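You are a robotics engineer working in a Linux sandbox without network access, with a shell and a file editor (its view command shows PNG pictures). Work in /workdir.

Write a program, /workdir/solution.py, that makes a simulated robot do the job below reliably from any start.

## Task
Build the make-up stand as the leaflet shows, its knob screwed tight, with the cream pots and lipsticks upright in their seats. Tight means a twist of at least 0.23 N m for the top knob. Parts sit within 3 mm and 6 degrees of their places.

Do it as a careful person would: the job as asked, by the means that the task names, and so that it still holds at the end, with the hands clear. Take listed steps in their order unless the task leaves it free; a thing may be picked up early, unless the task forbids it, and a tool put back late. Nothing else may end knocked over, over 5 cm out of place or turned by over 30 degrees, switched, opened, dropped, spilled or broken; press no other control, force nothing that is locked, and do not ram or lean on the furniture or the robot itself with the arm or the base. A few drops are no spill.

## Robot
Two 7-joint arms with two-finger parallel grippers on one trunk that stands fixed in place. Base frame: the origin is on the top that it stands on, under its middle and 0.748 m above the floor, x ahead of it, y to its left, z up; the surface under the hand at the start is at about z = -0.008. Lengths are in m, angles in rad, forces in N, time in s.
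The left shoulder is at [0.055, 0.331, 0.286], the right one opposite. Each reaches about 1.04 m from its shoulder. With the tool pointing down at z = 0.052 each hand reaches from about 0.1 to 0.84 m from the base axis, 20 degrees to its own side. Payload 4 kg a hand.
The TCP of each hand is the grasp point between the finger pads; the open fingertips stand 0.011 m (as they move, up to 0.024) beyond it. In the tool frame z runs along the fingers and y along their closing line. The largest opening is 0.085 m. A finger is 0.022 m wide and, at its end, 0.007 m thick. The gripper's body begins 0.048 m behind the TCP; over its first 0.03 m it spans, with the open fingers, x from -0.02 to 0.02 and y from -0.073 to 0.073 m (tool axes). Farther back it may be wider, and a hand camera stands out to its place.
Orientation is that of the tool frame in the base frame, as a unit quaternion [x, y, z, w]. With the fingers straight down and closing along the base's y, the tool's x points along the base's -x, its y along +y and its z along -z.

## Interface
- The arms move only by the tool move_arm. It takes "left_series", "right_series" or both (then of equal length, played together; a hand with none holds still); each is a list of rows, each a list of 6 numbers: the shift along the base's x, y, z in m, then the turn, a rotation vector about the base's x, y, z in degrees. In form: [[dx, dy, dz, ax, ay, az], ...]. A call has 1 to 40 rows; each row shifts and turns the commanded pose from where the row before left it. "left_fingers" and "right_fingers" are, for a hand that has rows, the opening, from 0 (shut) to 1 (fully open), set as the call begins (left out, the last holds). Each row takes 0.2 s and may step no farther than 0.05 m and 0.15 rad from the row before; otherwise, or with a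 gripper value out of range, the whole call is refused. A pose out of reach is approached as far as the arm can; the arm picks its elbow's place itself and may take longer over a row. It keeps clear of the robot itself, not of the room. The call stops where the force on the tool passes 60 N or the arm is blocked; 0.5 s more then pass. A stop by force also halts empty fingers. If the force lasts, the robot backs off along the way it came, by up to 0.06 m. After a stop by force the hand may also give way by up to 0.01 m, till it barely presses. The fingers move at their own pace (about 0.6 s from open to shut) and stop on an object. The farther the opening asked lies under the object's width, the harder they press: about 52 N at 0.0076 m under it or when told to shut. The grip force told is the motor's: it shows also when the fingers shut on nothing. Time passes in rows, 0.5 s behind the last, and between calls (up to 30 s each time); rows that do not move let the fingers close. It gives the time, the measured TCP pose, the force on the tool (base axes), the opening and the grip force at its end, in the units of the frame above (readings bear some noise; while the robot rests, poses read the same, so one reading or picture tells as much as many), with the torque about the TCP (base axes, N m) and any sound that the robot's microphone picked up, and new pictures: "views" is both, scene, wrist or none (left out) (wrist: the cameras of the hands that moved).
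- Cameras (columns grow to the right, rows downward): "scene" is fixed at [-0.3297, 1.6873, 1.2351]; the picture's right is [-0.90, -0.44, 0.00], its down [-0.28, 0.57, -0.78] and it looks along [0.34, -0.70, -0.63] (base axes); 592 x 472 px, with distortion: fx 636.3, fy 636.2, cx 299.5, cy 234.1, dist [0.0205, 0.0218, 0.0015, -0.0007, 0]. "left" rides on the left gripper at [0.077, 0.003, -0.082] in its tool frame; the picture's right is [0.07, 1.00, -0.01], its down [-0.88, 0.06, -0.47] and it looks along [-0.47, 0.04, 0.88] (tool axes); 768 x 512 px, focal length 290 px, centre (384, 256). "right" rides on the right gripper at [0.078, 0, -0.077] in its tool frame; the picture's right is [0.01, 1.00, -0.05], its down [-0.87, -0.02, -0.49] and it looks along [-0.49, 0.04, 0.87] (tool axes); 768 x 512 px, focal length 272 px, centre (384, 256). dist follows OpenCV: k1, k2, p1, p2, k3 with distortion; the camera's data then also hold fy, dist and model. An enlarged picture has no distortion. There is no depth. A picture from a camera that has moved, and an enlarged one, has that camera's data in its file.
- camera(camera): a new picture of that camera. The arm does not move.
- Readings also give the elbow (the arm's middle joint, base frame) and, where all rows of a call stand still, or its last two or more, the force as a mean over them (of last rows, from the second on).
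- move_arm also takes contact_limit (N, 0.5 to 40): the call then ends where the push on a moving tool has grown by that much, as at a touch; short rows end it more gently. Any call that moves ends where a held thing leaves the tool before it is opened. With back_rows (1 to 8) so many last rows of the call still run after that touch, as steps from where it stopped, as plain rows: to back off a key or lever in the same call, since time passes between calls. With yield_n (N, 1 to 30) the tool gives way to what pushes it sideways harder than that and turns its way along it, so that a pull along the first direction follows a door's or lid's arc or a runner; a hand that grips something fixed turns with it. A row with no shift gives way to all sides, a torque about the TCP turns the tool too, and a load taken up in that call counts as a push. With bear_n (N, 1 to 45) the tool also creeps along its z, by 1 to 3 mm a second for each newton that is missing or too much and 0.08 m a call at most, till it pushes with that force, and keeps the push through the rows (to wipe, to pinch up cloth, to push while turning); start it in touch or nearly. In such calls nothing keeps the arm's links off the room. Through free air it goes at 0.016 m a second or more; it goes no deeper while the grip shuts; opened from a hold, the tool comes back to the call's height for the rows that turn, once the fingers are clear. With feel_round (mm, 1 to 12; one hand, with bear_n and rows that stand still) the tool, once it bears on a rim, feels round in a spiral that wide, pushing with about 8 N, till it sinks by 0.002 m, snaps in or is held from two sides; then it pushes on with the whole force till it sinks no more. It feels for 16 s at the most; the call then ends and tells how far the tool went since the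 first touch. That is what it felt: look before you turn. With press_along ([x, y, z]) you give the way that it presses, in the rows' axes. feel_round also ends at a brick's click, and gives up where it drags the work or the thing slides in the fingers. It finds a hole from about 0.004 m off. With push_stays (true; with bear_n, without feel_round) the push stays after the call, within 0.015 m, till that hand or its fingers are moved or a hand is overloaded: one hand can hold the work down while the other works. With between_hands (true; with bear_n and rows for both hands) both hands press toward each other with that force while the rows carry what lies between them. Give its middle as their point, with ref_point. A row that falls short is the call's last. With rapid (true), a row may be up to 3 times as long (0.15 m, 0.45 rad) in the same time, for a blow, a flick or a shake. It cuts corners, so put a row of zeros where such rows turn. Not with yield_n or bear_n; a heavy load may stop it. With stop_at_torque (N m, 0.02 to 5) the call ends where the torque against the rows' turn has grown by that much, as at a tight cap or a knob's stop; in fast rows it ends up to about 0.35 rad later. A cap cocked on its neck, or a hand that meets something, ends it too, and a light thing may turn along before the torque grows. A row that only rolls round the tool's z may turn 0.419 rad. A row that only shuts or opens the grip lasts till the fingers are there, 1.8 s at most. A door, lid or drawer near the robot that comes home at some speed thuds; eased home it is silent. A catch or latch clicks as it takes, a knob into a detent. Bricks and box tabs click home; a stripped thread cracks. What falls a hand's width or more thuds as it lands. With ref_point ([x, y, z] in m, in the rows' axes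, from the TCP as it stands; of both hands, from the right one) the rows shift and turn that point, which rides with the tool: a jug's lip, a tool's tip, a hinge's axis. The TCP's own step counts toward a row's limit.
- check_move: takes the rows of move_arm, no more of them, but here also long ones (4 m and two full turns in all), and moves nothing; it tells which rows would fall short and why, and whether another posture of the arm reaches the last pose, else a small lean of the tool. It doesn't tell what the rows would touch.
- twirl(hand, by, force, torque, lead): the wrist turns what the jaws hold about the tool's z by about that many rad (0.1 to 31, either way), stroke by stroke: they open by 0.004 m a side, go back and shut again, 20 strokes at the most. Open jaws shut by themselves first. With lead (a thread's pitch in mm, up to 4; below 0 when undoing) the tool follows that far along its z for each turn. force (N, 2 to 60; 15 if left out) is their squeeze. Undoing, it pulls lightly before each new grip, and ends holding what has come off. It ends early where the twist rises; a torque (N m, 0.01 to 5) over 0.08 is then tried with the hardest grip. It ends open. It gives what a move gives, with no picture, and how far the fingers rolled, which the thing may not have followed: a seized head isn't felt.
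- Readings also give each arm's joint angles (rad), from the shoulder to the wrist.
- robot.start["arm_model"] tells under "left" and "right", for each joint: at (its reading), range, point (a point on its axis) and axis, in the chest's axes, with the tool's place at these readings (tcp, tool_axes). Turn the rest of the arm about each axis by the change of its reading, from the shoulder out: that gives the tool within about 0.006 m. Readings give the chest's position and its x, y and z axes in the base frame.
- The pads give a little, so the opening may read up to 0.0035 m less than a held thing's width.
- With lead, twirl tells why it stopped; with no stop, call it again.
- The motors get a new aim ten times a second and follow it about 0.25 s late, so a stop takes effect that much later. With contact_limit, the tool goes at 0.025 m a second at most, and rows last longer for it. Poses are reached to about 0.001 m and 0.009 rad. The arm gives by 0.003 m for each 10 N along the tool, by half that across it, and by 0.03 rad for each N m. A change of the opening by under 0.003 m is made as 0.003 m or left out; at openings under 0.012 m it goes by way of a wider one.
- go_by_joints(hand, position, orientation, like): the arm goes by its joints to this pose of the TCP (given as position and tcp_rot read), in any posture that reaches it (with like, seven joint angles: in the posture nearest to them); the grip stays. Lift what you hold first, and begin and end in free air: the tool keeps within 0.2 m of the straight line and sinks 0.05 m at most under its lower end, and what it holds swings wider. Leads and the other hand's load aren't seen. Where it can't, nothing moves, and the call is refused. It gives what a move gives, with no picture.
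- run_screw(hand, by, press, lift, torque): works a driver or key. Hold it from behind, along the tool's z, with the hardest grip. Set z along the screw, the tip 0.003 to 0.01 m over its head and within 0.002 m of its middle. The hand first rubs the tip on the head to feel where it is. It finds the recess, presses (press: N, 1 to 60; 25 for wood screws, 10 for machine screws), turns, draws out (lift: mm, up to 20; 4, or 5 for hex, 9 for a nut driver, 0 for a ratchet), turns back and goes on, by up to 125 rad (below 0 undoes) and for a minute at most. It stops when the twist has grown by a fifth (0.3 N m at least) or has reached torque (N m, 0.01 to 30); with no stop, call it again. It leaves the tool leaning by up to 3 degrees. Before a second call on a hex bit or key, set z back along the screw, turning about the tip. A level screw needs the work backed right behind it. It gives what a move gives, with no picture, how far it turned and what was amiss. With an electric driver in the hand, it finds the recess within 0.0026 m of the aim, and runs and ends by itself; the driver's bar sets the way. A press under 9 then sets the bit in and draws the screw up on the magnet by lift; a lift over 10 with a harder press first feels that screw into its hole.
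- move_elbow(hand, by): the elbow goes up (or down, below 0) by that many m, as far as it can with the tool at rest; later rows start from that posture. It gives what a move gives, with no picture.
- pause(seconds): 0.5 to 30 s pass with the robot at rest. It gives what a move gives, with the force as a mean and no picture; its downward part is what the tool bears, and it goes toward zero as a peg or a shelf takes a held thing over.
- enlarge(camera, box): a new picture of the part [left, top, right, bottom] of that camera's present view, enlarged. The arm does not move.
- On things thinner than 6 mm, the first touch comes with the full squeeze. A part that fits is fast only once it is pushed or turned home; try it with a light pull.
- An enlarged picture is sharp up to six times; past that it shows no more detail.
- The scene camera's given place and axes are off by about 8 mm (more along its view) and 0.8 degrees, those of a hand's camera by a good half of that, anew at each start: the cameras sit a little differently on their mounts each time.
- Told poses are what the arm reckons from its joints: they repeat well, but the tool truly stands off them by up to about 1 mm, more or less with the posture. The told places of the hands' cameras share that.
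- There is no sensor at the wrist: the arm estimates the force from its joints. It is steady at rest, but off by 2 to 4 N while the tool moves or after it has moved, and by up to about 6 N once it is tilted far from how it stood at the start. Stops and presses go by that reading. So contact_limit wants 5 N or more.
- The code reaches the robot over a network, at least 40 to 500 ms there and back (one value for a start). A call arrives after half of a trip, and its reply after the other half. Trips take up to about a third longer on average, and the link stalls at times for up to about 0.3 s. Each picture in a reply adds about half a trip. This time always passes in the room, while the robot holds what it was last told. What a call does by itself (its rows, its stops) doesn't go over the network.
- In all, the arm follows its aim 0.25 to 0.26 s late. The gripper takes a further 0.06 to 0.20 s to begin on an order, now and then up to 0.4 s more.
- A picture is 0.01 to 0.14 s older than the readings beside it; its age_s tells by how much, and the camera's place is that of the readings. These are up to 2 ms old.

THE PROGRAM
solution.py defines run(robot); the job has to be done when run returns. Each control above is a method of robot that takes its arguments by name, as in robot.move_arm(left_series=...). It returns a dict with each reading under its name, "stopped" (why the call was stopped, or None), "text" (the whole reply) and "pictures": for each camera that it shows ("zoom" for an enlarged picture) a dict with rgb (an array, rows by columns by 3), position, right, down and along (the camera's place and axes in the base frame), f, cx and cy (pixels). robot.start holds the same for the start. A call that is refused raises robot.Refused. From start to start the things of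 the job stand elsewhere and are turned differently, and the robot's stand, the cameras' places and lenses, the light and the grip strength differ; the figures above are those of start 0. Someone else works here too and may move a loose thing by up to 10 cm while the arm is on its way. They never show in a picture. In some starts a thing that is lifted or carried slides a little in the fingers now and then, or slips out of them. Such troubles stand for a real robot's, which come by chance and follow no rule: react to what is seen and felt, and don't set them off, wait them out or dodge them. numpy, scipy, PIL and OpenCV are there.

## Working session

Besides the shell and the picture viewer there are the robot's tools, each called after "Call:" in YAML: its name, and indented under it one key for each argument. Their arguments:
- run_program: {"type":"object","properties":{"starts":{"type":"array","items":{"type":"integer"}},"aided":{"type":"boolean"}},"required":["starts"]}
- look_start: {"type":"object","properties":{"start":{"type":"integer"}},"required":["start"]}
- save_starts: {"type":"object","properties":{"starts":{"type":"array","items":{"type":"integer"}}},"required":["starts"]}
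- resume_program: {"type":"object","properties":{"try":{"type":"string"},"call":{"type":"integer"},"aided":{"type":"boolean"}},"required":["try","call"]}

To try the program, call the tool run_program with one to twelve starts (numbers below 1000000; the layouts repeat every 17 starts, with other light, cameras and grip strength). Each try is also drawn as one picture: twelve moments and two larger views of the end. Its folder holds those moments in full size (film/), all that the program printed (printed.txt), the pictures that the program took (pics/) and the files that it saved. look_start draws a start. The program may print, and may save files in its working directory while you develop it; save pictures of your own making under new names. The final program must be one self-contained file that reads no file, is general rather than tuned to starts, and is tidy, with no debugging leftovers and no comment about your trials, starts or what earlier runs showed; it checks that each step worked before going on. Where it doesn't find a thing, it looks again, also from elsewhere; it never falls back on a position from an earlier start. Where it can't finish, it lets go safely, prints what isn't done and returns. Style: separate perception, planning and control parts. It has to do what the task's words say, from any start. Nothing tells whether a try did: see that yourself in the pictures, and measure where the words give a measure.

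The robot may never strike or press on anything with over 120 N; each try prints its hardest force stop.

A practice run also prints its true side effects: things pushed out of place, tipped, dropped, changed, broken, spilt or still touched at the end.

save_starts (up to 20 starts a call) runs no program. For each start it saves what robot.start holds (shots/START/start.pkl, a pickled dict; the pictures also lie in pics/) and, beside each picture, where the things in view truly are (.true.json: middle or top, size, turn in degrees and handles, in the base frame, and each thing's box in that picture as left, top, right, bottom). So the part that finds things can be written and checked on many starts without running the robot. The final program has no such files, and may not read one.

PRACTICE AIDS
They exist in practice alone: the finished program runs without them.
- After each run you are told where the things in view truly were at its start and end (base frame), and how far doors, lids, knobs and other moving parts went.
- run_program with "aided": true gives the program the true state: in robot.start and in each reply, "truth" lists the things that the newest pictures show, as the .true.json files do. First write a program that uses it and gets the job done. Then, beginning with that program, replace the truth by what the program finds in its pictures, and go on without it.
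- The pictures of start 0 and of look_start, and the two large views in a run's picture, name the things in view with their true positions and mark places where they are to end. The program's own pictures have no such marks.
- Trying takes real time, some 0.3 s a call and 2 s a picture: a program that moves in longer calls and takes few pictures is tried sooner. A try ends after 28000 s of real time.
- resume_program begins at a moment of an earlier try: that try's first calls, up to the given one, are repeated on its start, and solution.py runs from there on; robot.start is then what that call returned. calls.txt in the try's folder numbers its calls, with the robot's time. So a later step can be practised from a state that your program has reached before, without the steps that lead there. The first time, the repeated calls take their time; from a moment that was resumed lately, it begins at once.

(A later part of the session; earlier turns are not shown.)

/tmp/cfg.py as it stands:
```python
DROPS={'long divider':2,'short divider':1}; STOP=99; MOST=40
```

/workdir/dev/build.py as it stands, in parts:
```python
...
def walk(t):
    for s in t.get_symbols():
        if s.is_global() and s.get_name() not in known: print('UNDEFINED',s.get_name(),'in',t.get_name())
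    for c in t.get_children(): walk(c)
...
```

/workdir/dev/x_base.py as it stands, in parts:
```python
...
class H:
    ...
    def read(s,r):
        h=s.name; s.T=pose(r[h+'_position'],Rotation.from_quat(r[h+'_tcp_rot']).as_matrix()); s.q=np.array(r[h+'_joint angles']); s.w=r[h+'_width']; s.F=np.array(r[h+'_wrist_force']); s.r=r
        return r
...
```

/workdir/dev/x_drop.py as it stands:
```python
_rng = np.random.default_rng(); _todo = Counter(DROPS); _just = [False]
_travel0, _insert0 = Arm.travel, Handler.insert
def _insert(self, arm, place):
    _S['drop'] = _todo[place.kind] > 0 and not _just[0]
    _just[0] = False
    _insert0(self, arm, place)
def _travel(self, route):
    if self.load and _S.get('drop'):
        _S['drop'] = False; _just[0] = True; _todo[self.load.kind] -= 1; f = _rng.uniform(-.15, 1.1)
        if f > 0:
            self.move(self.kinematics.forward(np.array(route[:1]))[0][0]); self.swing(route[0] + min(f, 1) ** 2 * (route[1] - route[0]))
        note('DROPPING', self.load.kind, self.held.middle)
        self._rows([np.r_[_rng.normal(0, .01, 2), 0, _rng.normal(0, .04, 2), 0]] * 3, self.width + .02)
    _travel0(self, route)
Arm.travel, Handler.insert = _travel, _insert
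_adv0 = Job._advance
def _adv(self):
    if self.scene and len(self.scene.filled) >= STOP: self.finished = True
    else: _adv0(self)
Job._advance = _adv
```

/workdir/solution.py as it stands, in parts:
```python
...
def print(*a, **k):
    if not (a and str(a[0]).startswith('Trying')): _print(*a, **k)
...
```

View /workdir/runs/045_start85/film.png

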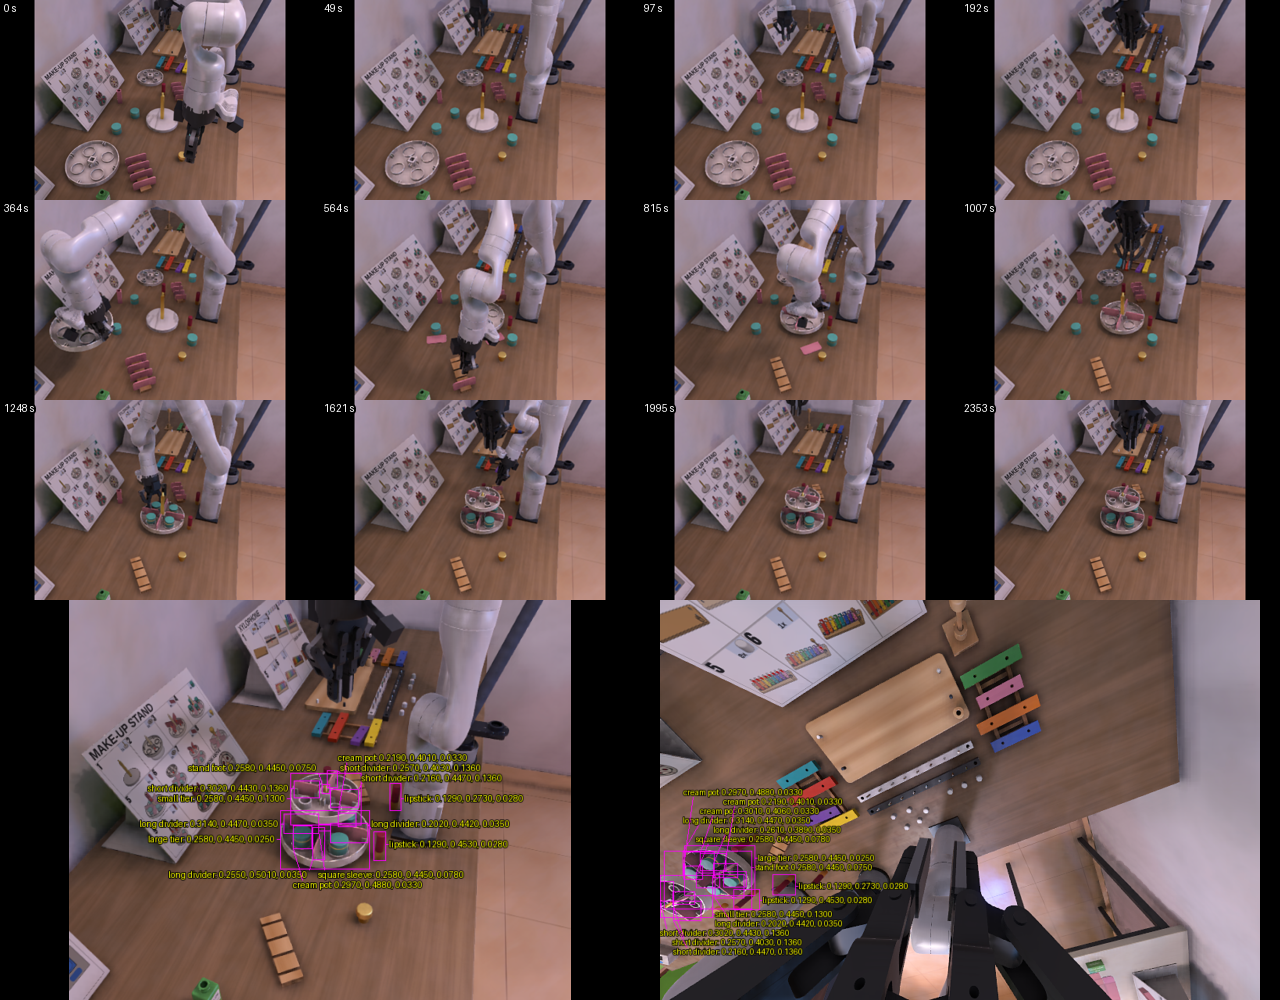

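```bash
cd /workdir; cat src/a_geom.py src/b_shapes.py
```

```text
"""Builds the make-up stand with a two-armed robot.

Parts of this file: geometry, the kit's shapes, perception, planning, control, and the job itself.
Lengths are in m and angles in rad. A pose is a 4 x 4 matrix.
"""
import contextlib
import copy
import functools
import itertools
import math
from collections import Counter, namedtuple

import cv2
import numpy as np
from scipy import ndimage
from scipy.optimize import least_squares, linear_sum_assignment
from scipy.spatial.transform import Rotation

# =====================================================================================
# Geometry
# =====================================================================================

MM = 1e-3
DEG = math.pi / 180
UP = np.array([0.0, 0.0, 1.0])


def rot(vector):
    """Rotation matrices of rotation vectors."""
    return Rotation.from_rotvec(vector).as_matrix()


def rotvec(matrix):
    return Rotation.from_matrix(matrix).as_rotvec()


def rot_x(angle):
    return rot([angle, 0, 0])


def rot_y(angle):
    return rot([0, angle, 0])


def rot_z(angle):
    return rot([0, 0, angle])


def pose(position=(0, 0, 0), axes=None):
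    result = np.eye(4)
    result[:3, 3] = position
    if axes is not None:
        result[:3, :3] = axes
    return result


def upright(x, y, z, yaw=0.0):
    return pose((x, y, z), rot_z(yaw))


def stepped(step):
    """The pose that a shift and a turn lead to, given as six numbers."""
    return pose(step[:3], rot(step[3:]))


def inverse(frame):
    return pose(-frame[:3, :3].T @ frame[:3, 3], frame[:3, :3].T)


def apply(frame, points):
    return np.asarray(points, float) @ frame[:3, :3].T + frame[:3, 3]


def shifted(frame, by):
    return pose(by) @ frame


def raised(frame, by):
    return shifted(frame, by * UP)


def yaw_of(frame):
    return math.atan2(frame[1, 0], frame[0, 0])


def tilt_of(frame):
    return math.acos(np.clip(frame[2, 2], -1, 1))


def wrap(angle, period=2 * math.pi):
    return (angle + period / 2) % period - period / 2


def heading(angle):
    return np.array([math.cos(angle), math.sin(angle), 0.0])


def norm(vectors):
    return np.linalg.norm(vectors, axis=-1)


def unit(vectors):
    return vectors / np.maximum(norm(vectors), 1e-12)[..., None]


def difference(first, second):
    """The shift and the turn that lead from the second pose to the first, as six numbers."""
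    return np.r_[first[:3, 3] - second[:3, 3], rotvec(first[:3, :3] @ second[:3, :3].T)]


def gap(first, second):
    """Distance and angle between two poses."""
    return norm(difference(first, second).reshape(2, 3))


def passes(points, eye, centre, radius):
    """Which of the lines from the points to the eye pass through a ball."""
    rays = points - eye
    share = np.clip(rays @ (centre - eye) / np.maximum((rays ** 2).sum(-1), 1e-12), 0, 1)
    return norm(eye + share[:, None] * rays - centre) < radius


def tool_axes(yaw, lean=0.0):
    """Fingers down, with the camera's side towards yaw; the wrist leans to that side by lean."""
    return rot_z(yaw) @ rot_y(lean) @ np.diag([1.0, -1.0, -1.0])


# =====================================================================================
# Shapes of the kit and of the hand
# =====================================================================================

class Solid:
    """An upright box or cylinder, perhaps with a bore of the same form and with rounded edges."""

    def __init__(self, half, bottom, top, frame=None, bore=0.0, fillet=0.0):
        self.round = np.isscalar(half)
        self.half = np.array([half, half] if self.round else half, float)
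        self.bottom, self.top, self.bore, self.fillet = bottom, top, bore, fillet
        self.frame = np.eye(4) if frame is None else frame
        self.corners = apply(self.frame, self._corners())

    def loop(self, height, half=None, count=64):
        """The outline at a height, anticlockwise, in the frame of the thing."""
        half = self.half if half is None else half
        angles = np.linspace(0, 2 * math.pi, count + 1)
        flat = np.c_[np.cos(angles), np.sin(angles)] if self.round else \
            np.array([[1, 1], [-1, 1], [-1, -1], [1, -1], [1, 1]])
        return apply(self.frame, np.c_[flat * half, np.full(len(flat), height)])

    def _corners(self):
        """Points whose convex hull is the solid."""
        count, rings = 64 if self.round else 16 if self.fillet else 4, []
        outward = np.array([heading(turn)[:2] for turn in (np.arange(count) + 0.5) * 2 * math.pi / count])
        core = (outward if self.round else np.sign(outward)) * (self.half - self.fillet)
        for angle in np.linspace(0, math.pi / 2, 5 if self.fillet else 1):
            flat, drop = core + outward * self.fillet * math.cos(angle), self.fillet * (1 - math.sin(angle))
            rings += [np.c_[flat, np.full(count, height)] for height in (self.top - drop, self.bottom + drop)]
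        return np.vstack(rings)

    def distance(self, points):
        """Signed distance of points that are given in the frame of the thing."""
        local = apply(inverse(self.frame), points)
        flat = norm(local[..., :2])[..., None] if self.round else np.abs(local[..., :2])
        side = flat - self.half[:flat.shape[-1]]
        if self.bore:
            side = np.maximum(side, self.bore - flat.max(-1, keepdims=True))
        over = np.concatenate([side, np.maximum(local[..., 2:] - self.top, self.bottom - local[..., 2:])], axis=-1)
        return norm(np.maximum(over, 0)) + np.minimum(over.max(-1), 0)

    def crossing(self, points, eye):
        """How far the lines from the points to the eye run through the solid."""
        back = inverse(self.frame)
        start = apply(back, points)
        ray = apply(back, eye) - start + 1e-12
        low, high = np.sort((np.array([[self.bottom], [self.top]]) - start[:, 2]) / ray[:, 2], axis=0)
        low, high = np.maximum(low, 0), np.minimum(high, 1)

        def inside(half):
            if self.round:
                a, b = (ray[:, :2] ** 2).sum(1), (ray[:, :2] * start[:, :2]).sum(1)
                root = np.sqrt(np.maximum(b ** 2 - a * ((start[:, :2] ** 2).sum(1) - half[0] ** 2), 0))
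                enter, leave = (-b - root) / a, (-b + root) / a
            else:
                first, second = (-half - start[:, :2]) / ray[:, :2], (half - start[:, :2]) / ray[:, :2]
                enter, leave = np.minimum(first, second).max(1), np.maximum(first, second).min(1)
            return np.maximum(np.minimum(leave, high) - np.maximum(enter, low), 0)

        return (inside(self.half) - (inside(np.full(2, self.bore)) if self.bore else 0)) * norm(ray)


OUTLINE, BRIGHT_INSIDE, CREASE = range(3)
UPRIGHT, ON_SIDE, ON_FACE, ON_HEAD = np.eye(3), rot_y(math.pi / 2), rot_x(math.pi / 2), rot_y(math.pi)


class Shape:
    """A part with its origin in the middle of its underside.

    outlined are the solids whose silhouettes show. lines are (points, style) of further edges, with
    the top face on their left. patch are the corners of what shows its colour. symmetry is the number
    of like places round z, 0 for a round part. tipped are the turns in which it may come to lie.
    flip turns it over such that its patch stays.
    """

    def __init__(self, colour, symmetry, outlined, others=(), lines=(), patch=None, tipped=()):
        self.colour, self.symmetry = colour, symmetry
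        self.outlined, self.solids, self.lines = list(outlined), [*outlined, *others], list(lines)
        self.corners = np.vstack([solid.corners for solid in self.solids])
        self.patch = self.solids[0].corners if patch is None else patch
        self.height = self.corners[:, 2].max()
        self.radius = norm(self.corners[:, :2]).max()
        self.half = self.corners[:, :2].max(0)
        self.bound = norm(self.corners - UP * self.height / 2).max()
        inside = np.mgrid[-0.8:0.8:7j, -0.8:0.8:7j, 0.05:0.9:6j].reshape(3, -1).T * [*self.half, self.height]
        self.core = inside[self.distance(inside) < 0]
        self.tinted_from = 0.0 if patch is None else patch[:, 2].min()
        self.flip = pose(UP * (self.patch[:, 2].min() + self.patch[:, 2].max()), ON_HEAD)
        self.rests = [self.resting(axes) for axes in (UPRIGHT, *tipped)]

    def resting(self, axes):
        """Its pose when it has these axes and rests on the middle of a level."""
        return pose(-axes[:, 2] * [1, 1, 0] * self.height / 2 - UP * (self.corners @ axes[2]).min(), axes)

    def distance(self, points):
        return np.min([solid.distance(points) for solid in self.solids], axis=0)


# Sizes in mm that several parts share.
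FOOT_TOP, POST_TOP, STUD_TOP = 17.0, 150.0, 166.7
TIER_FLOOR, TIER_WALL, HUB_HALF, HUB_TOP, BORE_HALF, SLEEVE_TOP = 4.0, 3.1, 12.9, 30.0, 7.5, 75.0
DISC_RADII = {"large tier": 100.0, "small tier": 75.0, "foot": 75.0}


def tier_shape(u, radius, rim_top, seat_at, seat_bore, seat_top):
    """A tier, with the poses of what stands in its slots and seats."""
    inside, slot_half, guide = radius - TIER_WALL, 2.47, 2.85
    quarters = np.arange(4) * math.pi / 2
    seats = [pose(heading(turn + math.pi / 4) * seat_at * u, rot_z(turn + math.pi / 4)) for turn in quarters]
    tubes = [Solid(radius * u, 0, rim_top * u, bore=inside * u),
             Solid((HUB_HALF * u, HUB_HALF * u), 0, HUB_TOP * u, bore=BORE_HALF * u),
             *(Solid((seat_bore + 2.9) * u, 0, seat_top * u, seat, seat_bore * u) for seat in seats)]
    guides = []
    for turn, side, middle in itertools.product(quarters, (-1, 1), (HUB_HALF + 4.8, inside - 4.8)):
        frame = upright(0, 0, 0, turn) @ pose((middle * u, side * (slot_half + guide / 2) * u, 0))
        guides.append(Solid((4.8 * u, guide / 2 * u), 0, (rim_top - 0.55) * u, frame))
    lines = [solid.loop(solid.top) for solid in tubes]
    lines += [solid.loop(solid.top, solid.bore)[::-1] for solid in tubes]
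    lines += [solid.loop(solid.top)[i:i + 2] for solid in guides for i in (0, 2)]
    shape = Shape("white", 4, [], [*tubes, *guides, Solid(radius * u, 0, TIER_FLOOR * u)],
                  [(line, BRIGHT_INSIDE) for line in lines])
    shape.seats = [raised(seat, TIER_FLOOR * u) for seat in seats]
    shape.slots = [upright(0, 0, TIER_FLOOR * u, turn) @ pose(((HUB_HALF + inside) / 2 * u, 0, 0)) for turn in quarters]
    return shape


def post_shape(u):
    bar = Solid((6.9 * u, 6.9 * u), (FOOT_TOP - 1) * u, POST_TOP * u, fillet=1.2 * u)
    stud = Solid(3.97 * u, (POST_TOP - 5) * u, STUD_TOP * u, fillet=0.85 * u)
    return Shape("gold", 4, [bar, stud], lines=[(stud.loop(stud.top, 3.1 * u), BRIGHT_INSIDE)])


def foot_shape(u):
    post = post_shape(u)
    return Shape("white or gold", 4, [Solid(DISC_RADII["foot"] * u, 0, FOOT_TOP * u, fillet=2 * u), *post.solids], lines=post.lines)


def divider_shape(u, half, height):
    thick, corner = 1.92, 9.7
    plate = Solid((half * u, thick * u), 0, height * u)
    bend = np.linspace(0, math.pi / 2, 7)
    side = np.r_[[[half, 0]], np.c_[half - corner * (1 - np.cos(bend)), height - corner * (1 - np.sin(bend))]]
    plate.corners = np.array([[x * i, thick * j, z] for x, z in side for i in (-1, 1) for j in (-1, 1)]) * u
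    top = plate.loop(plate.top, plate.half - [corner * u, 0])
    return Shape("pink", 2, [plate], lines=[(top[i:i + 2], CREASE) for i in (0, 2)], tipped=[ON_FACE])


def sleeve_shape(u):
    tube = Solid((10.9 * u, 10.9 * u), 0, SLEEVE_TOP * u, bore=BORE_HALF * u)
    return Shape("pink", 4, [tube], lines=[(tube.loop(tube.top, tube.bore)[::-1], BRIGHT_INSIDE)], tipped=[ON_SIDE])


def pot_shape(u):
    jar, band = Solid(21 * u, 0, 38 * u, fillet=2.2 * u), Solid(21.2 * u, 25.3 * u, 27.9 * u)
    return Shape("teal", 0, [jar], [band], [(band.loop(height), OUTLINE) for height in (band.bottom, band.top)],
                 patch=Solid(21.2 * u, 20 * u, jar.top).corners, tipped=[ON_SIDE])


def lipstick_shape(u):
    case, cap = Solid(9.95 * u, 0, 72 * u, fillet=1.7 * u), Solid(9.95 * u, 24.4 * u, 72 * u)
    return Shape("red", 0, [case], lines=[(cap.loop(cap.bottom), OUTLINE), (cap.loop(cap.top, 9.1 * u), CREASE)],
                 patch=cap.corners, tipped=[ON_SIDE])


def knob_shape(u):
    return Shape("gold", 0, [Solid(15.65 * u, 17.1 * u, 33.1 * u, fillet=3 * u), Solid(10.4 * u, 0, 21 * u)],
                 tipped=[ON_SIDE, ON_HEAD])


def kit_shapes(scale):
    """The parts' shapes. Their sizes above are in mm, and scale is how much larger this kit is."""
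    u = scale * MM
    return {"foot": foot_shape(u), "post": post_shape(u),
            "large tier": tier_shape(u, DISC_RADII["large tier"], rim_top=21.6, seat_at=57.95, seat_bore=21.95, seat_top=11.45),
            "small tier": tier_shape(u, DISC_RADII["small tier"], rim_top=19.6, seat_at=47, seat_bore=10.75, seat_top=19.5),
            "long divider": divider_shape(u, half=41.25, height=41.8),
            "short divider": divider_shape(u, half=28.9, height=34),
            "sleeve": sleeve_shape(u), "pot": pot_shape(u), "lipstick": lipstick_shape(u), "knob": knob_shape(u),
            "rack": Shape("table", 2, [Solid((23 * u, 24 * u), 0, 16 * u)])}


class Thing:
    """A part at a pose."""

    def __init__(self, kind, shape, frame):
        self.kind, self.shape, self.pose = kind, shape, frame

    @property
    def middle(self):
        return apply(self.pose, UP * self.shape.height / 2)

    @property
    def corners(self):
        return apply(self.pose, self.shape.corners)

    @property
    def tipped(self):
        return tilt_of(self.pose) > 20 * DEG

    def at(self, frame):
        return Thing(self.kind, self.shape, frame)

    def distance(self, points):
        return self.shape.distance(apply(inverse(self.pose), points))

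    def hides(self, points, eye, owners=None):
        """Which points it hides from the eye. A point is not hidden by the solid that owns it."""
        hidden = np.zeros(len(points), bool)
        if not passes(points, eye, self.middle, self.shape.bound).any():
            return hidden
        back = inverse(self.pose)
        points, eye = apply(back, points), apply(back, eye)
        for index, solid in enumerate(self.shape.solids):
            hidden |= (solid.crossing(points, eye) > 0.8 * MM) & (owners != index)
        return hidden


def turned(thing, degrees):
    """The thing turned round the vertical through its middle by each of some angles."""
    return [thing.at(pose(thing.middle, rot_z(turn * DEG)) @ shifted(thing.pose, -thing.middle)) for turn in degrees]


def like_turns(symmetry):
    """The turns round z that leave a part looking the same."""
    count = symmetry or 24
    return np.array([upright(0, 0, 0, 2 * math.pi * i / count) for i in range(count)])


def finger_reach(width):
    """How far the fingertips stand beyond the TCP at an opening."""
    return math.sqrt(0.0575 ** 2 - (width / 2 - 0.0057) ** 2) - 0.033


@functools.lru_cache(64)
def hand_shape(width, pad=0.0):
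    """What a hand's camera sees of the gripper at an opening, in the tool's frame and thickened by pad."""
    def block(half_x, inner, outer, back, front, side, lean=0.0):
        frame = pose((0, side * (inner + outer) / 2, (back + front) / 2), rot_x(side * lean))
        half_z = (front - back) / 2 / math.cos(lean) + pad
        return Solid((half_x + pad, (outer - inner) / 2 + pad), -half_z, half_z, frame)

    half, tip = width / 2, finger_reach(width)
    solids = [Solid(0.038 + pad, -0.14, -0.1), block(0.02, -0.042, 0.042, -0.1, -0.06, 1),
              block(0.017, -0.022, 0.022, -0.07, -0.047, 1)]
    for side in (-1, 1):
        solids += [block(0.011, half, half + 0.007, tip - 0.0375, tip, side),
                   block(0.008, half + 0.003, half + 0.013, tip - 0.04, tip - 0.006, side),
                   block(0.014, half + 0.003, half + 0.031, tip - 0.057, tip - 0.037, side)]
        lean = math.atan2(0.0057 - half, tip + 0.033)
        solids += [block(0.0195, half / 2 + 0.003, half / 2 + 0.017, -0.078, tip - 0.038, side, lean),
                   block(0.014, half / 2 + 0.017, half / 2 + 0.05, -0.085, tip - 0.05, side, lean + 0.45)]
    return Shape("black", 1, [], solids)


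def packed(low, high, radius):
    """Balls, as rows of x, y, z and radius, that cover a box."""
    low, high = np.sort([low, high], axis=0)
    inset = np.minimum(0.8 * radius, (high - low) / 2)
    rows = [np.linspace(a, b, math.ceil((b - a) / (1.2 * radius) - 1e-6) + 1) for a, b in zip(low + inset, high - inset)]
    return np.array([(*centre, radius) for centre in itertools.product(*rows)])


@functools.lru_cache(64)
def hand_balls(width):
    """The hand at an opening, with its camera, the camera's line of sight and the wrist, as balls in the tool's frame."""
    half, tip = width / 2, finger_reach(width)
    links = 0.062 + 0.33 * half
    finger = np.vstack([packed((-0.011, half, tip - 0.007), (0.011, half + 0.007, tip), 0.004),
                        packed((-0.011, half, tip - 0.04), (0.011, half + 0.013, tip - 0.006), 0.007),
                        packed((-0.014, half + 0.003, tip - 0.06), (0.014, half + 0.031, tip - 0.037), 0.013),
                        packed((-0.02, 0.022, -0.08), (0.02, links, tip - 0.056), 0.018)])
    return np.vstack([finger, finger * [1, -1, 1, 1],
                      packed((-0.02, -0.022, -0.07), (0.02, 0.022, -0.048), 0.014),
                      packed((-0.02, -0.045, -0.1), (0.02, 0.045, -0.065), 0.025),
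                      packed((-0.055, -0.017, -0.119), (-0.031, 0.017, -0.082), 0.015),
                      packed((0.065, -0.021, -0.114), (0.098, 0.021, -0.083), 0.016),
                      packed((0.03, -0.045, -0.163), (0.082, 0.045, -0.12), 0.027),
                      np.linspace((0.035, 0, -0.032, 0.006), (0.063, 0, -0.066, 0.008), 4),
                      [(0, 0, z, radius) for z, radius in zip(np.linspace(-0.125, -0.31, 6), np.linspace(0.044, 0.06, 6))]])


def thing_balls(thing):
    """Balls that cover a thing."""
    shape = thing.shape
    radius = max(min(*shape.half, shape.height / 2, 0.015), 0.006) * 1.25
    balls = packed((*-shape.half, 0), (*shape.half, shape.height), radius)
    balls = balls[shape.distance(balls[:, :3]) < radius]
    return np.c_[apply(thing.pose, balls[:, :3]), balls[:, 3]]
```

```bash
cd /workdir; cat dev/build.py; python dev/build.py final; awk 'length>140' solution.py | wc -l; grep -n -i "start [0-9]\|trial\|layout\|debug\|todo\|run 0\|truth\|open(\|pickle\|#dev\|note(\|shot(\|keep(\|trace(" solution.py | head; python -m pyflakes solution.py 2>&1 | head; python - <<'E'
import ast,re,collections
src=open('/workdir/solution.py').read(); t=ast.parse(src)
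names=collections.Counter(re.findall(r'[A-Za-z_]\w*',src))
for n in ast.walk(t):
    if isinstance(n,(ast.FunctionDef,ast.ClassDef)) and names[n.name]<2: print('unused def',n.name)
    if isinstance(n,ast.Name) and isinstance(n.ctx,ast.Store) and names[n.id]<2: print('unused var',n.id)
    if isinstance(n,ast.Attribute) and isinstance(n.ctx,ast.Store) and names[n.attr]<2: print('unused attr',n.attr)
for f in ast.walk(t):
    if isinstance(f,ast.FunctionDef):
        st={n.id for n in ast.walk(f) if isinstance(n,ast.Name) and isinstance(n.ctx,ast.Store)}|{a.arg for a in f.args.args}
        ld={n.id for n in ast.walk(f) if isinstance(n,ast.Name) and isinstance(n.ctx,ast.Load)}
        u=[x for x in st-ld if not x.startswith('_') and x not in('self','cls')]
        if u: print(f.name,u)
E
```

```text
import glob,sys,re
src=''.join(open(f).read() for f in sorted(glob.glob('/workdir/src/*.py'))).rstrip('\n')+'\n'
if 'final' in sys.argv:
    src=''.join(l for l in src.splitlines(True) if not l.rstrip().endswith('#dev'))
else:
    src+=open('/workdir/dev/hooks.py').read()+''.join(open(f).read() for f in sys.argv[1:])
import symtable,builtins
top=symtable.symtable(src,'s','exec'); known={s.get_name() for s in top.get_symbols() if s.is_assigned() or s.is_imported() or s.is_namespace()}|set(dir(builtins))
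def walk(t):
    for s in t.get_symbols():
        if s.is_global() and s.get_name() not in known: print('UNDEFINED',s.get_name(),'in',t.get_name())
    for c in t.get_children(): walk(c)
walk(top)
compile(src,'solution.py','exec'); open('/workdir/solution.py','w').write(src); print(src.count('\n'),'lines')
2932 lines
4
python3.13: No module named pyflakes
```

Call:
run_program:
  starts: [235,236,237,238,239,240,241]

```text
start 235: the program ran to its end; ended at 1231 s after 749 calls; force stops 0; side effects: none; picture: runs/046_start235/film.png
truly, at the start (base frame, m): stand foot middle [0.256, -0.138, 0.075], turned 168.0 degrees; large tier middle [0.497, -0.494, 0.012], turned -97.0 degrees; small tier middle [0.481, 0.148, 0.012], turned -175.0 degrees; square sleeve middle [0.223, -0.256, 0.033], turned -137.0 degrees; long divider middle [0.213, 0.204, 0.022], turned 33.0 degrees; long divider middle [0.224, 0.172, 0.022], turned 32.0 degrees; long divider middle [0.249, 0.148, 0.022], turned 33.0 degrees; long divider middle [0.268, 0.121, 0.022], turned 33.0 degrees; short divider middle [0.303, -0.357, 0.019], turned 12.0 degrees; short divider middle [0.31, -0.389, 0.019], turned 12.0 degrees; short divider middle [0.316, -0.422, 0.019], turned 12.0 degrees; short divider middle [0.323, -0.454, 0.019], turned 12.0 degrees; cream pot middle [0.386, -0.181, 0.016], turned 66.0 degrees; lipstick middle [0.458, -0.274, 0.032], turned 11.0 degrees; cream pot middle [0.172, -0.402, 0.016], turned -89.0 degrees; lipstick middle [0.091, -0.186, 0.032], turned -150.0 degrees
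truly, at the end (base frame, m): large tier middle [0.255, -0.137, 0.029], turned -14.0 degrees; small tier middle [0.254, -0.137, 0.126], turned 166.0 degrees; square sleeve middle [0.254, -0.137, 0.077], turned 166.0 degrees; long divider middle [0.304, -0.149, 0.038], turned 166.0 degrees; long divider middle [0.205, -0.125, 0.038], turned 166.0 degrees; long divider middle [0.242, -0.187, 0.038], turned 76.0 degrees; short divider middle [0.264, -0.099, 0.131], turned 76.0 degrees; short divider middle [0.293, -0.146, 0.131], turned -14.0 degrees; short divider middle [0.245, -0.174, 0.131], turned 76.0 degrees; short divider middle [0.216, -0.127, 0.131], turned -14.0 degrees; cream pot middle [0.208, -0.165, 0.036], turned 94.0 degrees; lipstick middle [0.277, -0.174, 0.149], turned -5.0 degrees; cream pot middle [0.282, -0.182, 0.036], turned -91.0 degrees; lipstick middle [0.232, -0.099, 0.149], turned -128.0 degrees; cream pot middle [0.3, -0.109, 0.036], turned -27.0 degrees; lipstick middle [0.218, -0.159, 0.149], turned 112.0 degrees

start 236: the program ran to its end; ended at 1287 s after 1012 calls; force stops 0; side effects: mu jar1 broken; picture: runs/046_start236/film.png
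truly, at the start (base frame, m): stand foot middle [0.306, -0.056, 0.071], turned -100.0 degrees; large tier middle [0.522, 0.184, 0.007], turned -106.0 degrees; small tier middle [0.389, -0.406, 0.007], turned -132.0 degrees; square sleeve middle [0.397, -0.278, 0.028], turned 171.0 degrees; long divider middle [0.207, -0.278, 0.017], turned -165.0 degrees; long divider middle [0.198, -0.245, 0.017], turned -165.0 degrees; long divider middle [0.368, 0.252, 0.017], turned -13.0 degrees; long divider middle [0.34, 0.154, 0.017], turned -12.0 degrees; short divider middle [0.189, -0.212, 0.013], turned 15.0 degrees; short divider middle [0.355, 0.221, 0.013], turned 168.0 degrees; short divider middle [0.216, -0.311, 0.013], turned -165.0 degrees; short divider middle [0.337, 0.19, 0.013], turned -12.0 degrees; cream pot middle [0.231, 0.159, 0.011], turned -24.0 degrees; lipstick middle [0.132, -0.182, 0.027], turned 107.0 degrees; cream pot middle [0.107, 0.123, 0.011], turned 172.0 degrees; lipstick middle [0.266, -0.387, 0.027], turned -8.0 degrees
truly, at the end (base frame, m): stand foot middle [0.306, -0.056, 0.071], turned -100.0 degrees; large tier middle [0.306, -0.056, 0.024], turned -99.0 degrees; small tier middle [0.306, -0.056, 0.123], turned -99.0 degrees; square sleeve middle [0.306, -0.056, 0.073], turned 170.0 degrees; long divider middle [0.315, -0.003, 0.033], turned -99.0 degrees; long divider middle [0.254, -0.047, 0.033], turned -9.0 degrees; long divider middle [0.357, -0.064, 0.033], turned -10.0 degrees; long divider middle [0.298, -0.108, 0.033], turned -99.0 degrees; short divider middle [0.267, -0.05, 0.129], turned -9.0 degrees; short divider middle [0.3, -0.096, 0.129], turned 81.0 degrees; short divider middle [0.312, -0.016, 0.129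], turned -99.0 degrees; short divider middle [0.346, -0.062, 0.129], turned -9.0 degrees; cream pot middle [0.351, -0.023, 0.031], turned 22.0 degrees; lipstick middle [0.27, -0.082, 0.146], turned 61.0 degrees; cream pot middle [0.273, -0.009, 0.031], turned -111.0 degrees; lipstick middle [0.333, -0.092, 0.146], turned 128.0 degrees
Trying again: the fingers did not get hold of the pot.
Trying again: the fingers did not get hold of the pot.
Trying again: the fingers did not get hold of the pot.
Trying again: the fingers did not get hold of the pot.
Trying again: the fingers did not get hold of the pot.
Trying again: the fingers did not get hold of the pot.
Trying again: the fingers did not get hold of the pot.
Trying again: the fingers did not get hold of the pot.
Trying again: the fingers did not get hold of the pot.
Trying again: the short divider slipped out of the fingers.

start 237: the program ran to its end; ended at 1153 s after 766 calls; force stops 0; side effects: none; picture: runs/046_start237/film.png
truly, at the start (base frame, m): stand foot middle [0.333, 0.455, 0.075], turned 88.0 degrees; large tier middle [0.508, 0.11, 0.008], turned -89.0 degrees; small tier middle [0.56, 0.718, 0.008], turned -81.0 degrees; square sleeve middle [0.462, 0.368, 0.03], turned -148.0 degrees; long divider middle [0.304, 0.238, 0.016], turned -8.0 degrees; long divider middle [0.362, 0.755, 0.019], turned -35.0 degrees; long divider middle [0.342, 0.726, 0.019], turned -35.0 degrees; long divider middle [0.325, 0.695, 0.019], turned -34.0 degrees; short divider middle [0.31, 0.272, 0.01], turned -8.0 degrees; short divider middle [0.382, 0.784, 0.015], turned -35.0 degrees; short divider middle [0.3, 0.203, 0.01], turned -8.0 degrees; short divider middle [0.296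, 0.169, 0.012], turned -9.0 degrees; cream pot middle [0.479, 0.533, 0.012], turned 26.0 degrees; lipstick middle [0.447, 0.476, 0.028], turned 54.0 degrees; cream pot middle [0.185, 0.557, 0.012], turned -136.0 degrees; lipstick middle [0.088, 0.186, 0.028], turned 11.0 degrees
truly, at the end (base frame, m): stand foot middle [0.333, 0.456, 0.075], turned -5.0 degrees; large tier middle [0.334, 0.456, 0.025], turned -97.0 degrees; small tier middle [0.334, 0.456, 0.128], turned -95.0 degrees; square sleeve middle [0.333, 0.456, 0.077], turned -95.0 degrees; long divider middle [0.328, 0.402, 0.035], turned -97.0 degrees; long divider middle [0.34, 0.509, 0.035], turned -97.0 degrees; long divider middle [0.28, 0.462, 0.035], turned -7.0 degrees; long divider middle [0.387, 0.449, 0.035], turned 173.0 degrees; short divider middle [0.375, 0.453, 0.134], turned -5.0 degrees; short divider middle [0.337, 0.498, 0.134], turned -95.0 degrees; short divider middle [0.293, 0.459, 0.134], turned -4.0 degrees; short divider middle [0.331, 0.415, 0.134], turned 85.0 degrees; cream pot middle [0.369, 0.411, 0.033], turned 77.0 degrees; lipstick middle [0.369, 0.486, 0.153], turned 31.0 degrees; cream pot middle [0.379, 0.491, 0.033], turned -115.0 degrees; lipstick middle [0.364, 0.421, 0.153], turned -2.0 degrees

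start 238: the program ran to its end; ended at 1114 s after 797 calls; force stops 0; side effects: none; picture: runs/046_start238/film.png
truly, at the start (base frame, m): stand foot middle [0.258, 0.445, 0.075], turned 0.0 degrees; large tier middle [0.441, 0.755, 0.007], turned -90.0 degrees; small tier middle [0.427, 0.136, 0.007], turned -77.0 degrees; square sleeve middle [0.501, 0.382, 0.029], turned -155.0 degrees; long divider middle [0.217, 0.785, 0.018], turned 39.0 degrees; long divider middle [0.239, 0.757, 0.018], turned 39.0 degrees; long divider middle [0.262, 0.729, 0.018], turned 39.0 degrees; long divider middle [0.285, 0.701, 0.018], turned 39.0 degrees; short divider middle [0.214, 0.273, 0.014], turned 28.0 degrees; short divider middle [0.231, 0.241, 0.014], turned 28.0 degrees; short divider middle [0.247, 0.209, 0.014], turned 28.0 degrees; short divider middle [0.264, 0.177, 0.014], turned 28.0 degrees; cream pot middle [0.193, 0.078, 0.011], turned -130.0 degrees; lipstick middle [0.129, 0.453, 0.028], turned 154.0 degrees; cream pot middle [0.101, 0.532, 0.011], turned 108.0 degrees; lipstick middle [0.129, 0.273, 0.028], turned -145.0 degrees
truly, at the end (base frame, m): large tier middle [0.262, 0.451, 0.025], turned 86.0 degrees; small tier middle [0.263, 0.451, 0.13], turned -94.0 degrees; square sleeve middle [0.263, 0.451, 0.078], turned -4.0 degrees; long divider middle [0.266, 0.506, 0.035], turned 86.0 degrees; long divider middle [0.206, 0.455, 0.035], turned 176.0 degrees; long divider middle [0.318, 0.447, 0.035], turned -4.0 degrees; long divider middle [0.259, 0.395, 0.035], turned -94.0 degrees; short divider middle [0.265, 0.494, 0.136], turned 86.0 degrees; short divider middle [0.221, 0.453, 0.136], turned -4.0 degrees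; short divider middle [0.26, 0.408, 0.136], turned 86.0 degrees; short divider middle [0.306, 0.448, 0.136], turned -4.0 degrees; cream pot middle [0.3, 0.407, 0.033], turned 141.0 degrees; lipstick middle [0.231, 0.486, 0.155], turned 159.0 degrees; cream pot middle [0.218, 0.412, 0.033], turned -123.0 degrees; lipstick middle [0.294, 0.415, 0.155], turned -174.0 degrees; cream pot middle [0.307, 0.489, 0.033], turned 85.0 degrees

start 239: the program ran to its end; ended at 1229 s after 795 calls; force stops 0; side effects: none; picture: runs/046_start239/film.png
truly, at the start (base frame, m): stand foot middle [0.324, -0.04, 0.089], turned 172.0 degrees; large tier middle [0.457, 0.283, 0.015], turned -98.0 degrees; small tier middle [0.384, -0.31, 0.015], turned -88.0 degrees; square sleeve middle [0.214, 0.009, 0.039], turned 72.0 degrees; long divider middle [0.28, 0.222, 0.027], turned -4.0 degrees; long divider middle [0.286, 0.299, 0.027], turned -4.0 degrees; long divider middle [0.244, -0.286, 0.027], turned -178.0 degrees; long divider middle [0.241, -0.324, 0.027], turned 1.0 degrees; short divider middle [0.243, -0.248, 0.023], turned 1.0 degrees; short divider middle [0.283, 0.26, 0.023], turned 175.0 degrees; short divider middle [0.288, 0.337, 0.023], turned -5.0 degrees; short divider middle [0.245, -0.363, 0.023], turned 1.0 degrees; cream pot middle [0.329, 0.139, 0.02], turned -175.0 degrees; lipstick middle [0.455, -0.141, 0.038], turned 8.0 degrees; cream pot middle [0.111, 0.136, 0.02], turned -75.0 degrees; lipstick middle [0.163, -0.12, 0.038], turned 126.0 degrees
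truly, at the end (base frame, m): large tier middle [0.323, -0.039, 0.035], turned 171.0 degrees; small tier middle [0.323, -0.038, 0.147], turned -99.0 degrees; square sleeve middle [0.323, -0.038, 0.091], turned 81.0 degrees; long divider middle [0.264, -0.029, 0.045], turned 171.0 degrees; long divider middle [0.332, 0.02, 0.045], turned 81.0 degrees; long divider middle [0.382, -0.049, 0.045], turned 171.0 degrees; long divider middle [0.313, -0.098, 0.045], turned -99.0 degrees; short divider middle [0.317, -0.083, 0.153], turned 81.0 degrees; short divider middle [0.368, -0.045, 0.153], turned 171.0 degrees; short divider middle [0.278, -0.031, 0.153], turned -8.0 degrees; short divider middle [0.33, 0.007, 0.153], turned 81.0 degrees; cream pot middle [0.359, -0.091, 0.043], turned 169.0 degrees; lipstick middle [0.364, -0.009, 0.174], turned 24.0 degrees; cream pot middle [0.272, -0.076, 0.043], turned -161.0 degrees; lipstick middle [0.282, -0.069, 0.174], turned 127.0 degrees; cream pot middle [0.287, 0.012, 0.043], turned 156.0 degrees

start 240: the program ran to its end; ended at 1230 s after 787 calls; force stops 0; side effects: none; picture: runs/046_start240/film.png
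truly, at the start (base frame, m): stand foot middle [0.227, 0.114, 0.086], turned 70.0 degrees; large tier middle [0.445, 0.51, 0.015], turned -99.0 degrees; small tier middle [0.464, -0.076, 0.015], turned -77.0 degrees; square sleeve middle [0.314, 0.281, 0.039], turned -38.0 degrees; long divider middle [0.213, 0.577, 0.027], turned -3.0 degrees; long divider middle [0.211, 0.54, 0.027], turned -3.0 degrees; long divider middle [0.209, 0.502, 0.027], turned -3.0 degrees; long divider middle [0.207, 0.465, 0.027], turned -3.0 degrees; short divider middle [0.294, -0.039, 0.023], turned -29.0 degrees; short divider middle [0.276, -0.072, 0.023], turned -29.0 degrees; short divider middle [0.258, -0.105, 0.023], turned -29.0 degrees; short divider middle [0.24, -0.138, 0.023], turned -29.0 degrees; cream pot middle [0.303, 0.351, 0.019], turned -108.0 degrees; lipstick middle [0.502, 0.129, 0.037], turned -131.0 degrees; cream pot middle [0.16, 0.398, 0.019], turned 91.0 degrees; lipstick middle [0.398, 0.178, 0.037], turned 149.0 degrees
truly, at the end (base frame, m): large tier middle [0.225, 0.116, 0.034], turned -111.0 degrees; small tier middle [0.225, 0.116, 0.143], turned -20.0 degrees; square sleeve middle [0.225, 0.116, 0.089], turned -20.0 degrees; long divider middle [0.171, 0.136, 0.044], turned 159.0 degrees; long divider middle [0.278, 0.096, 0.044], turned -21.0 degrees; long divider middle [0.245, 0.171, 0.044], turned 69.0 degrees; long divider middle [0.205, 0.062, 0.044], turned -111.0 degrees; short divider middle [0.267, 0.101, 0.149], turned -20.0 degrees; short divider middle [0.241, 0.158, 0.149], turned -110.0 degrees; short divider middle [0.21, 0.075, 0.149], turned 70.0 degrees; short divider middle [0.184, 0.131, 0.149], turned -20.0 degrees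; cream pot middle [0.281, 0.141, 0.042], turned -119.0 degrees; lipstick middle [0.181, 0.096, 0.169], turned -95.0 degrees; cream pot middle [0.25, 0.06, 0.042], turned 32.0 degrees; lipstick middle [0.269, 0.137, 0.169], turned 165.0 degrees; cream pot middle [0.17, 0.091, 0.042], turned -84.0 degrees
Trying again: the long divider slipped out of the fingers.

start 241: the program ran to its end; ended at 1336 s after 803 calls; force stops 0; side effects: none; picture: runs/046_start241/film.png
truly, at the start (base frame, m): stand foot middle [0.264, 0.111, 0.081], turned -16.0 degrees; large tier middle [0.489, 0.365, 0.008], turned -94.0 degrees; small tier middle [0.453, -0.255, 0.008], turned 160.0 degrees; square sleeve middle [0.25, -0.072, 0.032], turned -90.0 degrees; long divider middle [0.264, 0.36, 0.019], turned 15.0 degrees; long divider middle [0.274, 0.322, 0.019], turned 15.0 degrees; long divider middle [0.284, 0.285, 0.019], turned 15.0 degrees; long divider middle [0.293, 0.247, 0.019], turned 15.0 degrees; short divider middle [0.25, -0.156, 0.015], turned 18.0 degrees; short divider middle [0.253, -0.196, 0.015], turned 18.0 degrees; short divider middle [0.274, -0.23, 0.015], turned 18.0 degrees; short divider middle [0.286, -0.267, 0.015], turned 18.0 degrees; cream pot middle [0.468, 0.176, 0.012], turned -96.0 degrees; lipstick middle [0.35, -0.036, 0.03], turned -159.0 degrees; cream pot middle [0.154, 0.305, 0.012], turned -91.0 degrees; lipstick middle [0.409, 0.011, 0.03], turned -59.0 degrees
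truly, at the end (base frame, m): large tier middle [0.258, 0.059, 0.027], turned 177.0 degrees; small tier middle [0.258, 0.059, 0.14], turned 177.0 degrees; square sleeve middle [0.258, 0.059, 0.083], turned -93.0 degrees; long divider middle [0.199, 0.062, 0.038], turned 177.0 degrees; long divider middle [0.318, 0.055, 0.038], turned -3.0 degrees; long divider middle [0.261, 0.119, 0.038], turned 87.0 degrees; long divider middle [0.255, 0.0, 0.038], turned -93.0 degrees; short divider middle [0.261, 0.104, 0.146], turned 87.0 degrees; short divider middle [0.305, 0.056, 0.146], turned -3.0 degrees; short divider middle [0.213, 0.061, 0.146], turned -3.0 degrees; short divider middle [0.256, 0.012, 0.146], turned -93.0 degrees; cream pot middle [0.217, 0.106, 0.036], turned -115.0 degrees; lipstick middle [0.293, 0.02, 0.167], turned -170.0 degrees; cream pot middle [0.305, 0.101, 0.036], turned -53.0 degrees; lipstick middle [0.224, 0.097, 0.167], turned -118.0 degrees; cream pot middle [0.301, 0.012, 0.036], turned -114.0 degrees
Trying again: the foot slipped out of the fingers.
Trying again: the pot is no longer where it was.
```

```bash
cd /workdir; ls runs/046_start236 | head; sed -n '1,3p' runs/046_start236/calls.txt | cut -c1-300; grep -n "pause" runs/046_start236/calls.txt | cut -c1-200 | head -20; cat dev/pots.py | head -40
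```

```text
calls.txt
film
film.png
pics
printed.txt
solution.py
1 1.2 s move_arm
2 2.3 s move_arm
3 2.4 s camera
106:106 204.2 s pause
109:109 207.2 s pause
112:112 210.2 s pause
291:291 426.4 s pause
320:320 456.5 s pause
489:489 620.4 s pause
517:517 651.6 s pause
551:551 694.5 s pause
554:554 697.5 s pause
557:557 700.5 s pause
560:560 703.5 s pause
576:576 718.2 s pause
579:579 721.2 s pause
582:582 724.2 s pause
import glob,re,sys,numpy as np
rows=[]
for run in [r for a in sys.argv[1:] for r in sorted(glob.glob('/workdir/runs/'+a+'_*'))]:
    try: L=open(run+'/log.txt').read().split('\n')
    except: continue
    for i,l in enumerate(L):
        if 'PICK' in l and ' pot ' in l:
            seq=[]
            for m in L[i+1:i+60]:
                if 'PICK' in m or 'TROUBLE' in m or 'LEFT' in m: break
                x=re.search(r'\[ *(\S+) +(\S+) +(\S+) *\] e .* w (\S+) g (\S+)',m)
                if x: seq.append((float(x[3].rstrip(']')),float(x[4]),float(x[5])))
            seq=[s for s in seq if 36<s[1]<60]
            if not seq: continue
            w0=max(s[1] for s in seq); sh=[s for s in seq if s[1]<w0-6.5]
            if not sh: continue
            z0=sh[0][0]; k=0
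            while k<len(sh) and abs(sh[k][0]-z0)<3: k+=1
            later=[s[2] for s in sh[k:]]
            if later: rows.append((np.median(later),run[-11:],' '.join('%.1f:%.1f'%(w0-8-s[1],s[2]) for s in sh[:k]),min(later),max(later)))
rows.sort(); print(len(rows))
for r in rows[:14]+rows[-10:]: print('%.1f %s | %s | %.1f..%.1f'%r)
print(np.histogram([r[0] for r in rows],np.arange(0,8,.5)))
print([r[2] for r in rows if ' ' in r[2]][::3])
```

```bash
cd /workdir; python - <<'E'
import itertools
L=[l.split() for l in open('runs/046_start236/calls.txt')]
def show(a,b):
    out=[]
    for k,g in itertools.groupby(L[a-1:b],key=lambda l:l[3]):
        g=list(g); out.append('%s:%s*%d'%(g[0][0],k[:4],len(g)))
    print(' '.join(out))
show(88,125); show(275,600)
E
python dev/pots.py 043 044 045 | cut -c1-250 | head -28; cat dev/resume.py | head -30
```

```text
88:go_b*2 90:came*1 91:move*2 93:came*1 94:enla*1 95:move*1 96:enla*1 97:move*9 106:paus*1 107:move*2 109:paus*1 110:move*2 112:paus*1 113:move*2 115:go_b*1 116:move*1 117:enla*1 118:move*3 121:enla*1 122:move*3 125:go_b*1
275:enla*1 276:move*1 277:go_b*1 278:move*2 280:came*1 281:enla*1 282:move*1 283:enla*1 284:move*7 291:paus*1 292:move*2 294:go_b*1 295:move*1 296:enla*2 298:move*3 301:enla*1 302:move*2 304:enla*1 305:move*1 306:go_b*2 308:move*1 309:came*1 310:enla*1 311:move*1 312:enla*1 313:move*7 320:paus*1 321:move*8 329:go_b*1 330:move*1 331:came*1 332:enla*1 333:move*1 334:enla*1 335:move*15 350:go_b*1 351:move*1 352:came*1 353:enla*1 354:move*1 355:enla*1 356:move*15 371:go_b*1 372:move*1 373:came*1 374:enla*1 375:move*1 376:enla*1 377:move*15 392:go_b*1 393:move*1 394:came*1 395:enla*1 396:move*1 397:enla*1 398:move*15 413:go_b*1 414:move*1 415:came*1 416:enla*1 417:move*1 418:enla*1 419:move*15 434:go_b*1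 435:move*1 436:came*1 437:enla*1 438:move*1 439:enla*1 440:move*15 455:go_b*1 456:move*1 457:came*1 458:enla*1 459:move*1 460:enla*1 461:move*15 476:go_b*1 477:move*1 478:came*1 479:enla*1 480:move*1 481:enla*1 482:move*7 489:paus*1 490:move*2 492:go_b*1 493:move*1 494:enla*2 496:move*3 499:enla*1 500:move*2 502:enla*1 503:move*1 504:go_b*1 505:move*1 506:came*1 507:enla*1 508:move*1 509:enla*1 510:move*7 517:paus*1 518:move*2 520:go_b*1 521:move*1 522:enla*2 524:move*3 527:enla*1 528:move*2 530:enla*1 531:move*1 532:go_b*6 538:move*2 540:came*1 541:enla*1 542:move*1 543:enla*1 544:move*7 551:paus*1 552:move*2 554:paus*1 555:move*2 557:paus*1 558:move*2 560:paus*1 561:move*2 563:go_b*1 564:move*1 565:came*1 566:enla*1 567:move*1 568:enla*1 569:move*7 576:paus*1 577:move*2 579:paus*1 580:move*2 582:paus*1 583:move*2 585:go_b*1 586:move*1 587:enla*2 589:move*3 592:enla*1 593:move*2 595:enla*1 596:move*1 597:go_b*1 598:move*2 600:came*1
86
1.1 043_start93 | 0.0:0.1 0.9:1.5 0.9:1.4 | 0.4..1.9
1.2 044_start92 | 0.8:1.3 0.8:1.3 0.4:0.8 1.2:1.4 1.2:1.5 | 0.9..1.5
1.3 043_start93 | 0.7:0.6 1.6:1.9 1.6:1.3 | 1.0..1.8
1.3 044_start92 | 0.8:0.9 0.4:0.5 1.2:1.2 1.2:1.5 | 1.0..1.9
1.4 045_start74 | 1.1:1.4 1.1:1.7 | 1.0..1.7
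1.6 043_start64 | 0.8:0.8 0.3:0.7 0.8:1.8 0.8:1.4 | 1.6..2.2
1.6 043_start68 | 1.2:1.3 1.2:1.6 | 1.1..1.9
1.6 044_start92 | 1.2:0.9 1.2:0.2 1.6:0.7 1.2:0.7 2.0:1.9 2.0:1.9 | 1.1..2.4
1.6 045_start85 | 0.8:1.3 0.8:1.5 | 1.2..2.2
1.6 045_start93 | 0.7:0.8 0.7:0.7 1.3:1.6 1.3:1.6 | 1.1..2.5
1.7 043_start70 | 1.6:0.1 1.6:0.0 2.0:1.2 2.0:2.1 | 1.3..2.6
1.7 044_start63 | 0.7:1.8 0.7:1.7 | 1.2..2.8
1.7 044_start69 | 0.8:1.4 0.8:2.0 | 1.4..2.0
1.7 044_start75 | 0.8:2.0 0.8:2.0 | 1.2..2.0
3.2 044_start69 | 0.8:1.2 0.8:1.2 0.8:0.9 0.8:3.0 0.8:2.9 | 2.7..3.6
3.3 044_start63 | 0.7:0.5 0.7:3.0 0.7:3.6 | 3.1..3.5
3.4 044_start63 | 0.7:0.0 1.3:2.8 1.3:3.1 | 3.1..3.8
3.4 044_start63 | 0.7:0.8 0.7:3.3 0.7:3.4 | 2.9..4.0
3.7 044_start75 | 0.8:0.6 0.8:4.0 0.8:3.5 | 3.5..4.1
3.7 044_start90 | 0.4:0.1 0.7:3.7 0.7:3.8 | 3.4..3.9
4.0 045_start74 | 1.1:0.9 1.1:1.0 1.5:3.5 1.5:3.9 | 2.9..4.3
4.1 044_start90 | 0.7:1.1 0.7:0.7 0.7:0.1 1.0:4.3 1.0:4.0 | 3.6..4.8
4.1 044_start90 | 1.2:0.4 1.2:0.1 1.2:3.4 1.2:3.8 | 3.5..4.6
4.3 044_start90 | 0.4:1.3 0.4:1.2 0.4:1.5 0.4:0.7 0.7:4.2 0.7:4.7 | 3.9..4.8
(array([ 0,  0,  5, 19, 38, 12,  6,  2,  4,  0,  0,  0,  0,  0,  0]), array([0. , 0.5, 1. , 1.5, 2. , 2.5, 3. , 3.5, 4. , 4.5, 5. , 5.5, 6. ,
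       6.5, 7. , 7.5]))
['0.0:0.1 0.9:1.5 0.9:1.4', '0.8:0.9 0.4:0.5 1.2:1.2 1.2:1.5', '1.2:1.3 1.2:1.6', '0.7:0.8 0.7:0.7 1.3:1.6 1.3:1.6', '0.8:1.4 0.8:2.0', '0.3:0.7 0.8:1.9 0.8:2.0', '0.6:2.0 0.6:2.1', '1.1:0.1 1.1:0.1 1.1:1.9 1.1:1.9', '0.8:2.2 0.8:1.9', '0.7:0.1 1.6:1
# python dev/resume.py 027_start3 trouble1 [cfg text] -> builds solution.py and prints the call to resume from
import sys,re,os
run,name=sys.argv[1:3]; T=[float(l[:6]) for l in open(f'/workdir/runs/{run}/log.txt') if 'TROUBLE' in l]
t=T[int(name[7:])-1] if name!='scene' else [float(l[:6]) for l in open(f'/workdir/runs/{run}/log.txt') if 'SITE' in l][0]
n=max(int(l.split()[0]) for l in open(f'/workdir/runs/{run}/calls.txt') if float(l.split()[1])<=t+.01)
open('/tmp/cfg.py','w').write(f'RESUME={(run,name)!r}; DROPS={{}}; STOP=99\n'+' '.join(sys.argv[3:])+'\n')
os.system('cd /workdir && python dev/build.py /tmp/cfg.py dev/x_job.py dev/x_drop.py dev/x_resume.py'); print('call',n)
```

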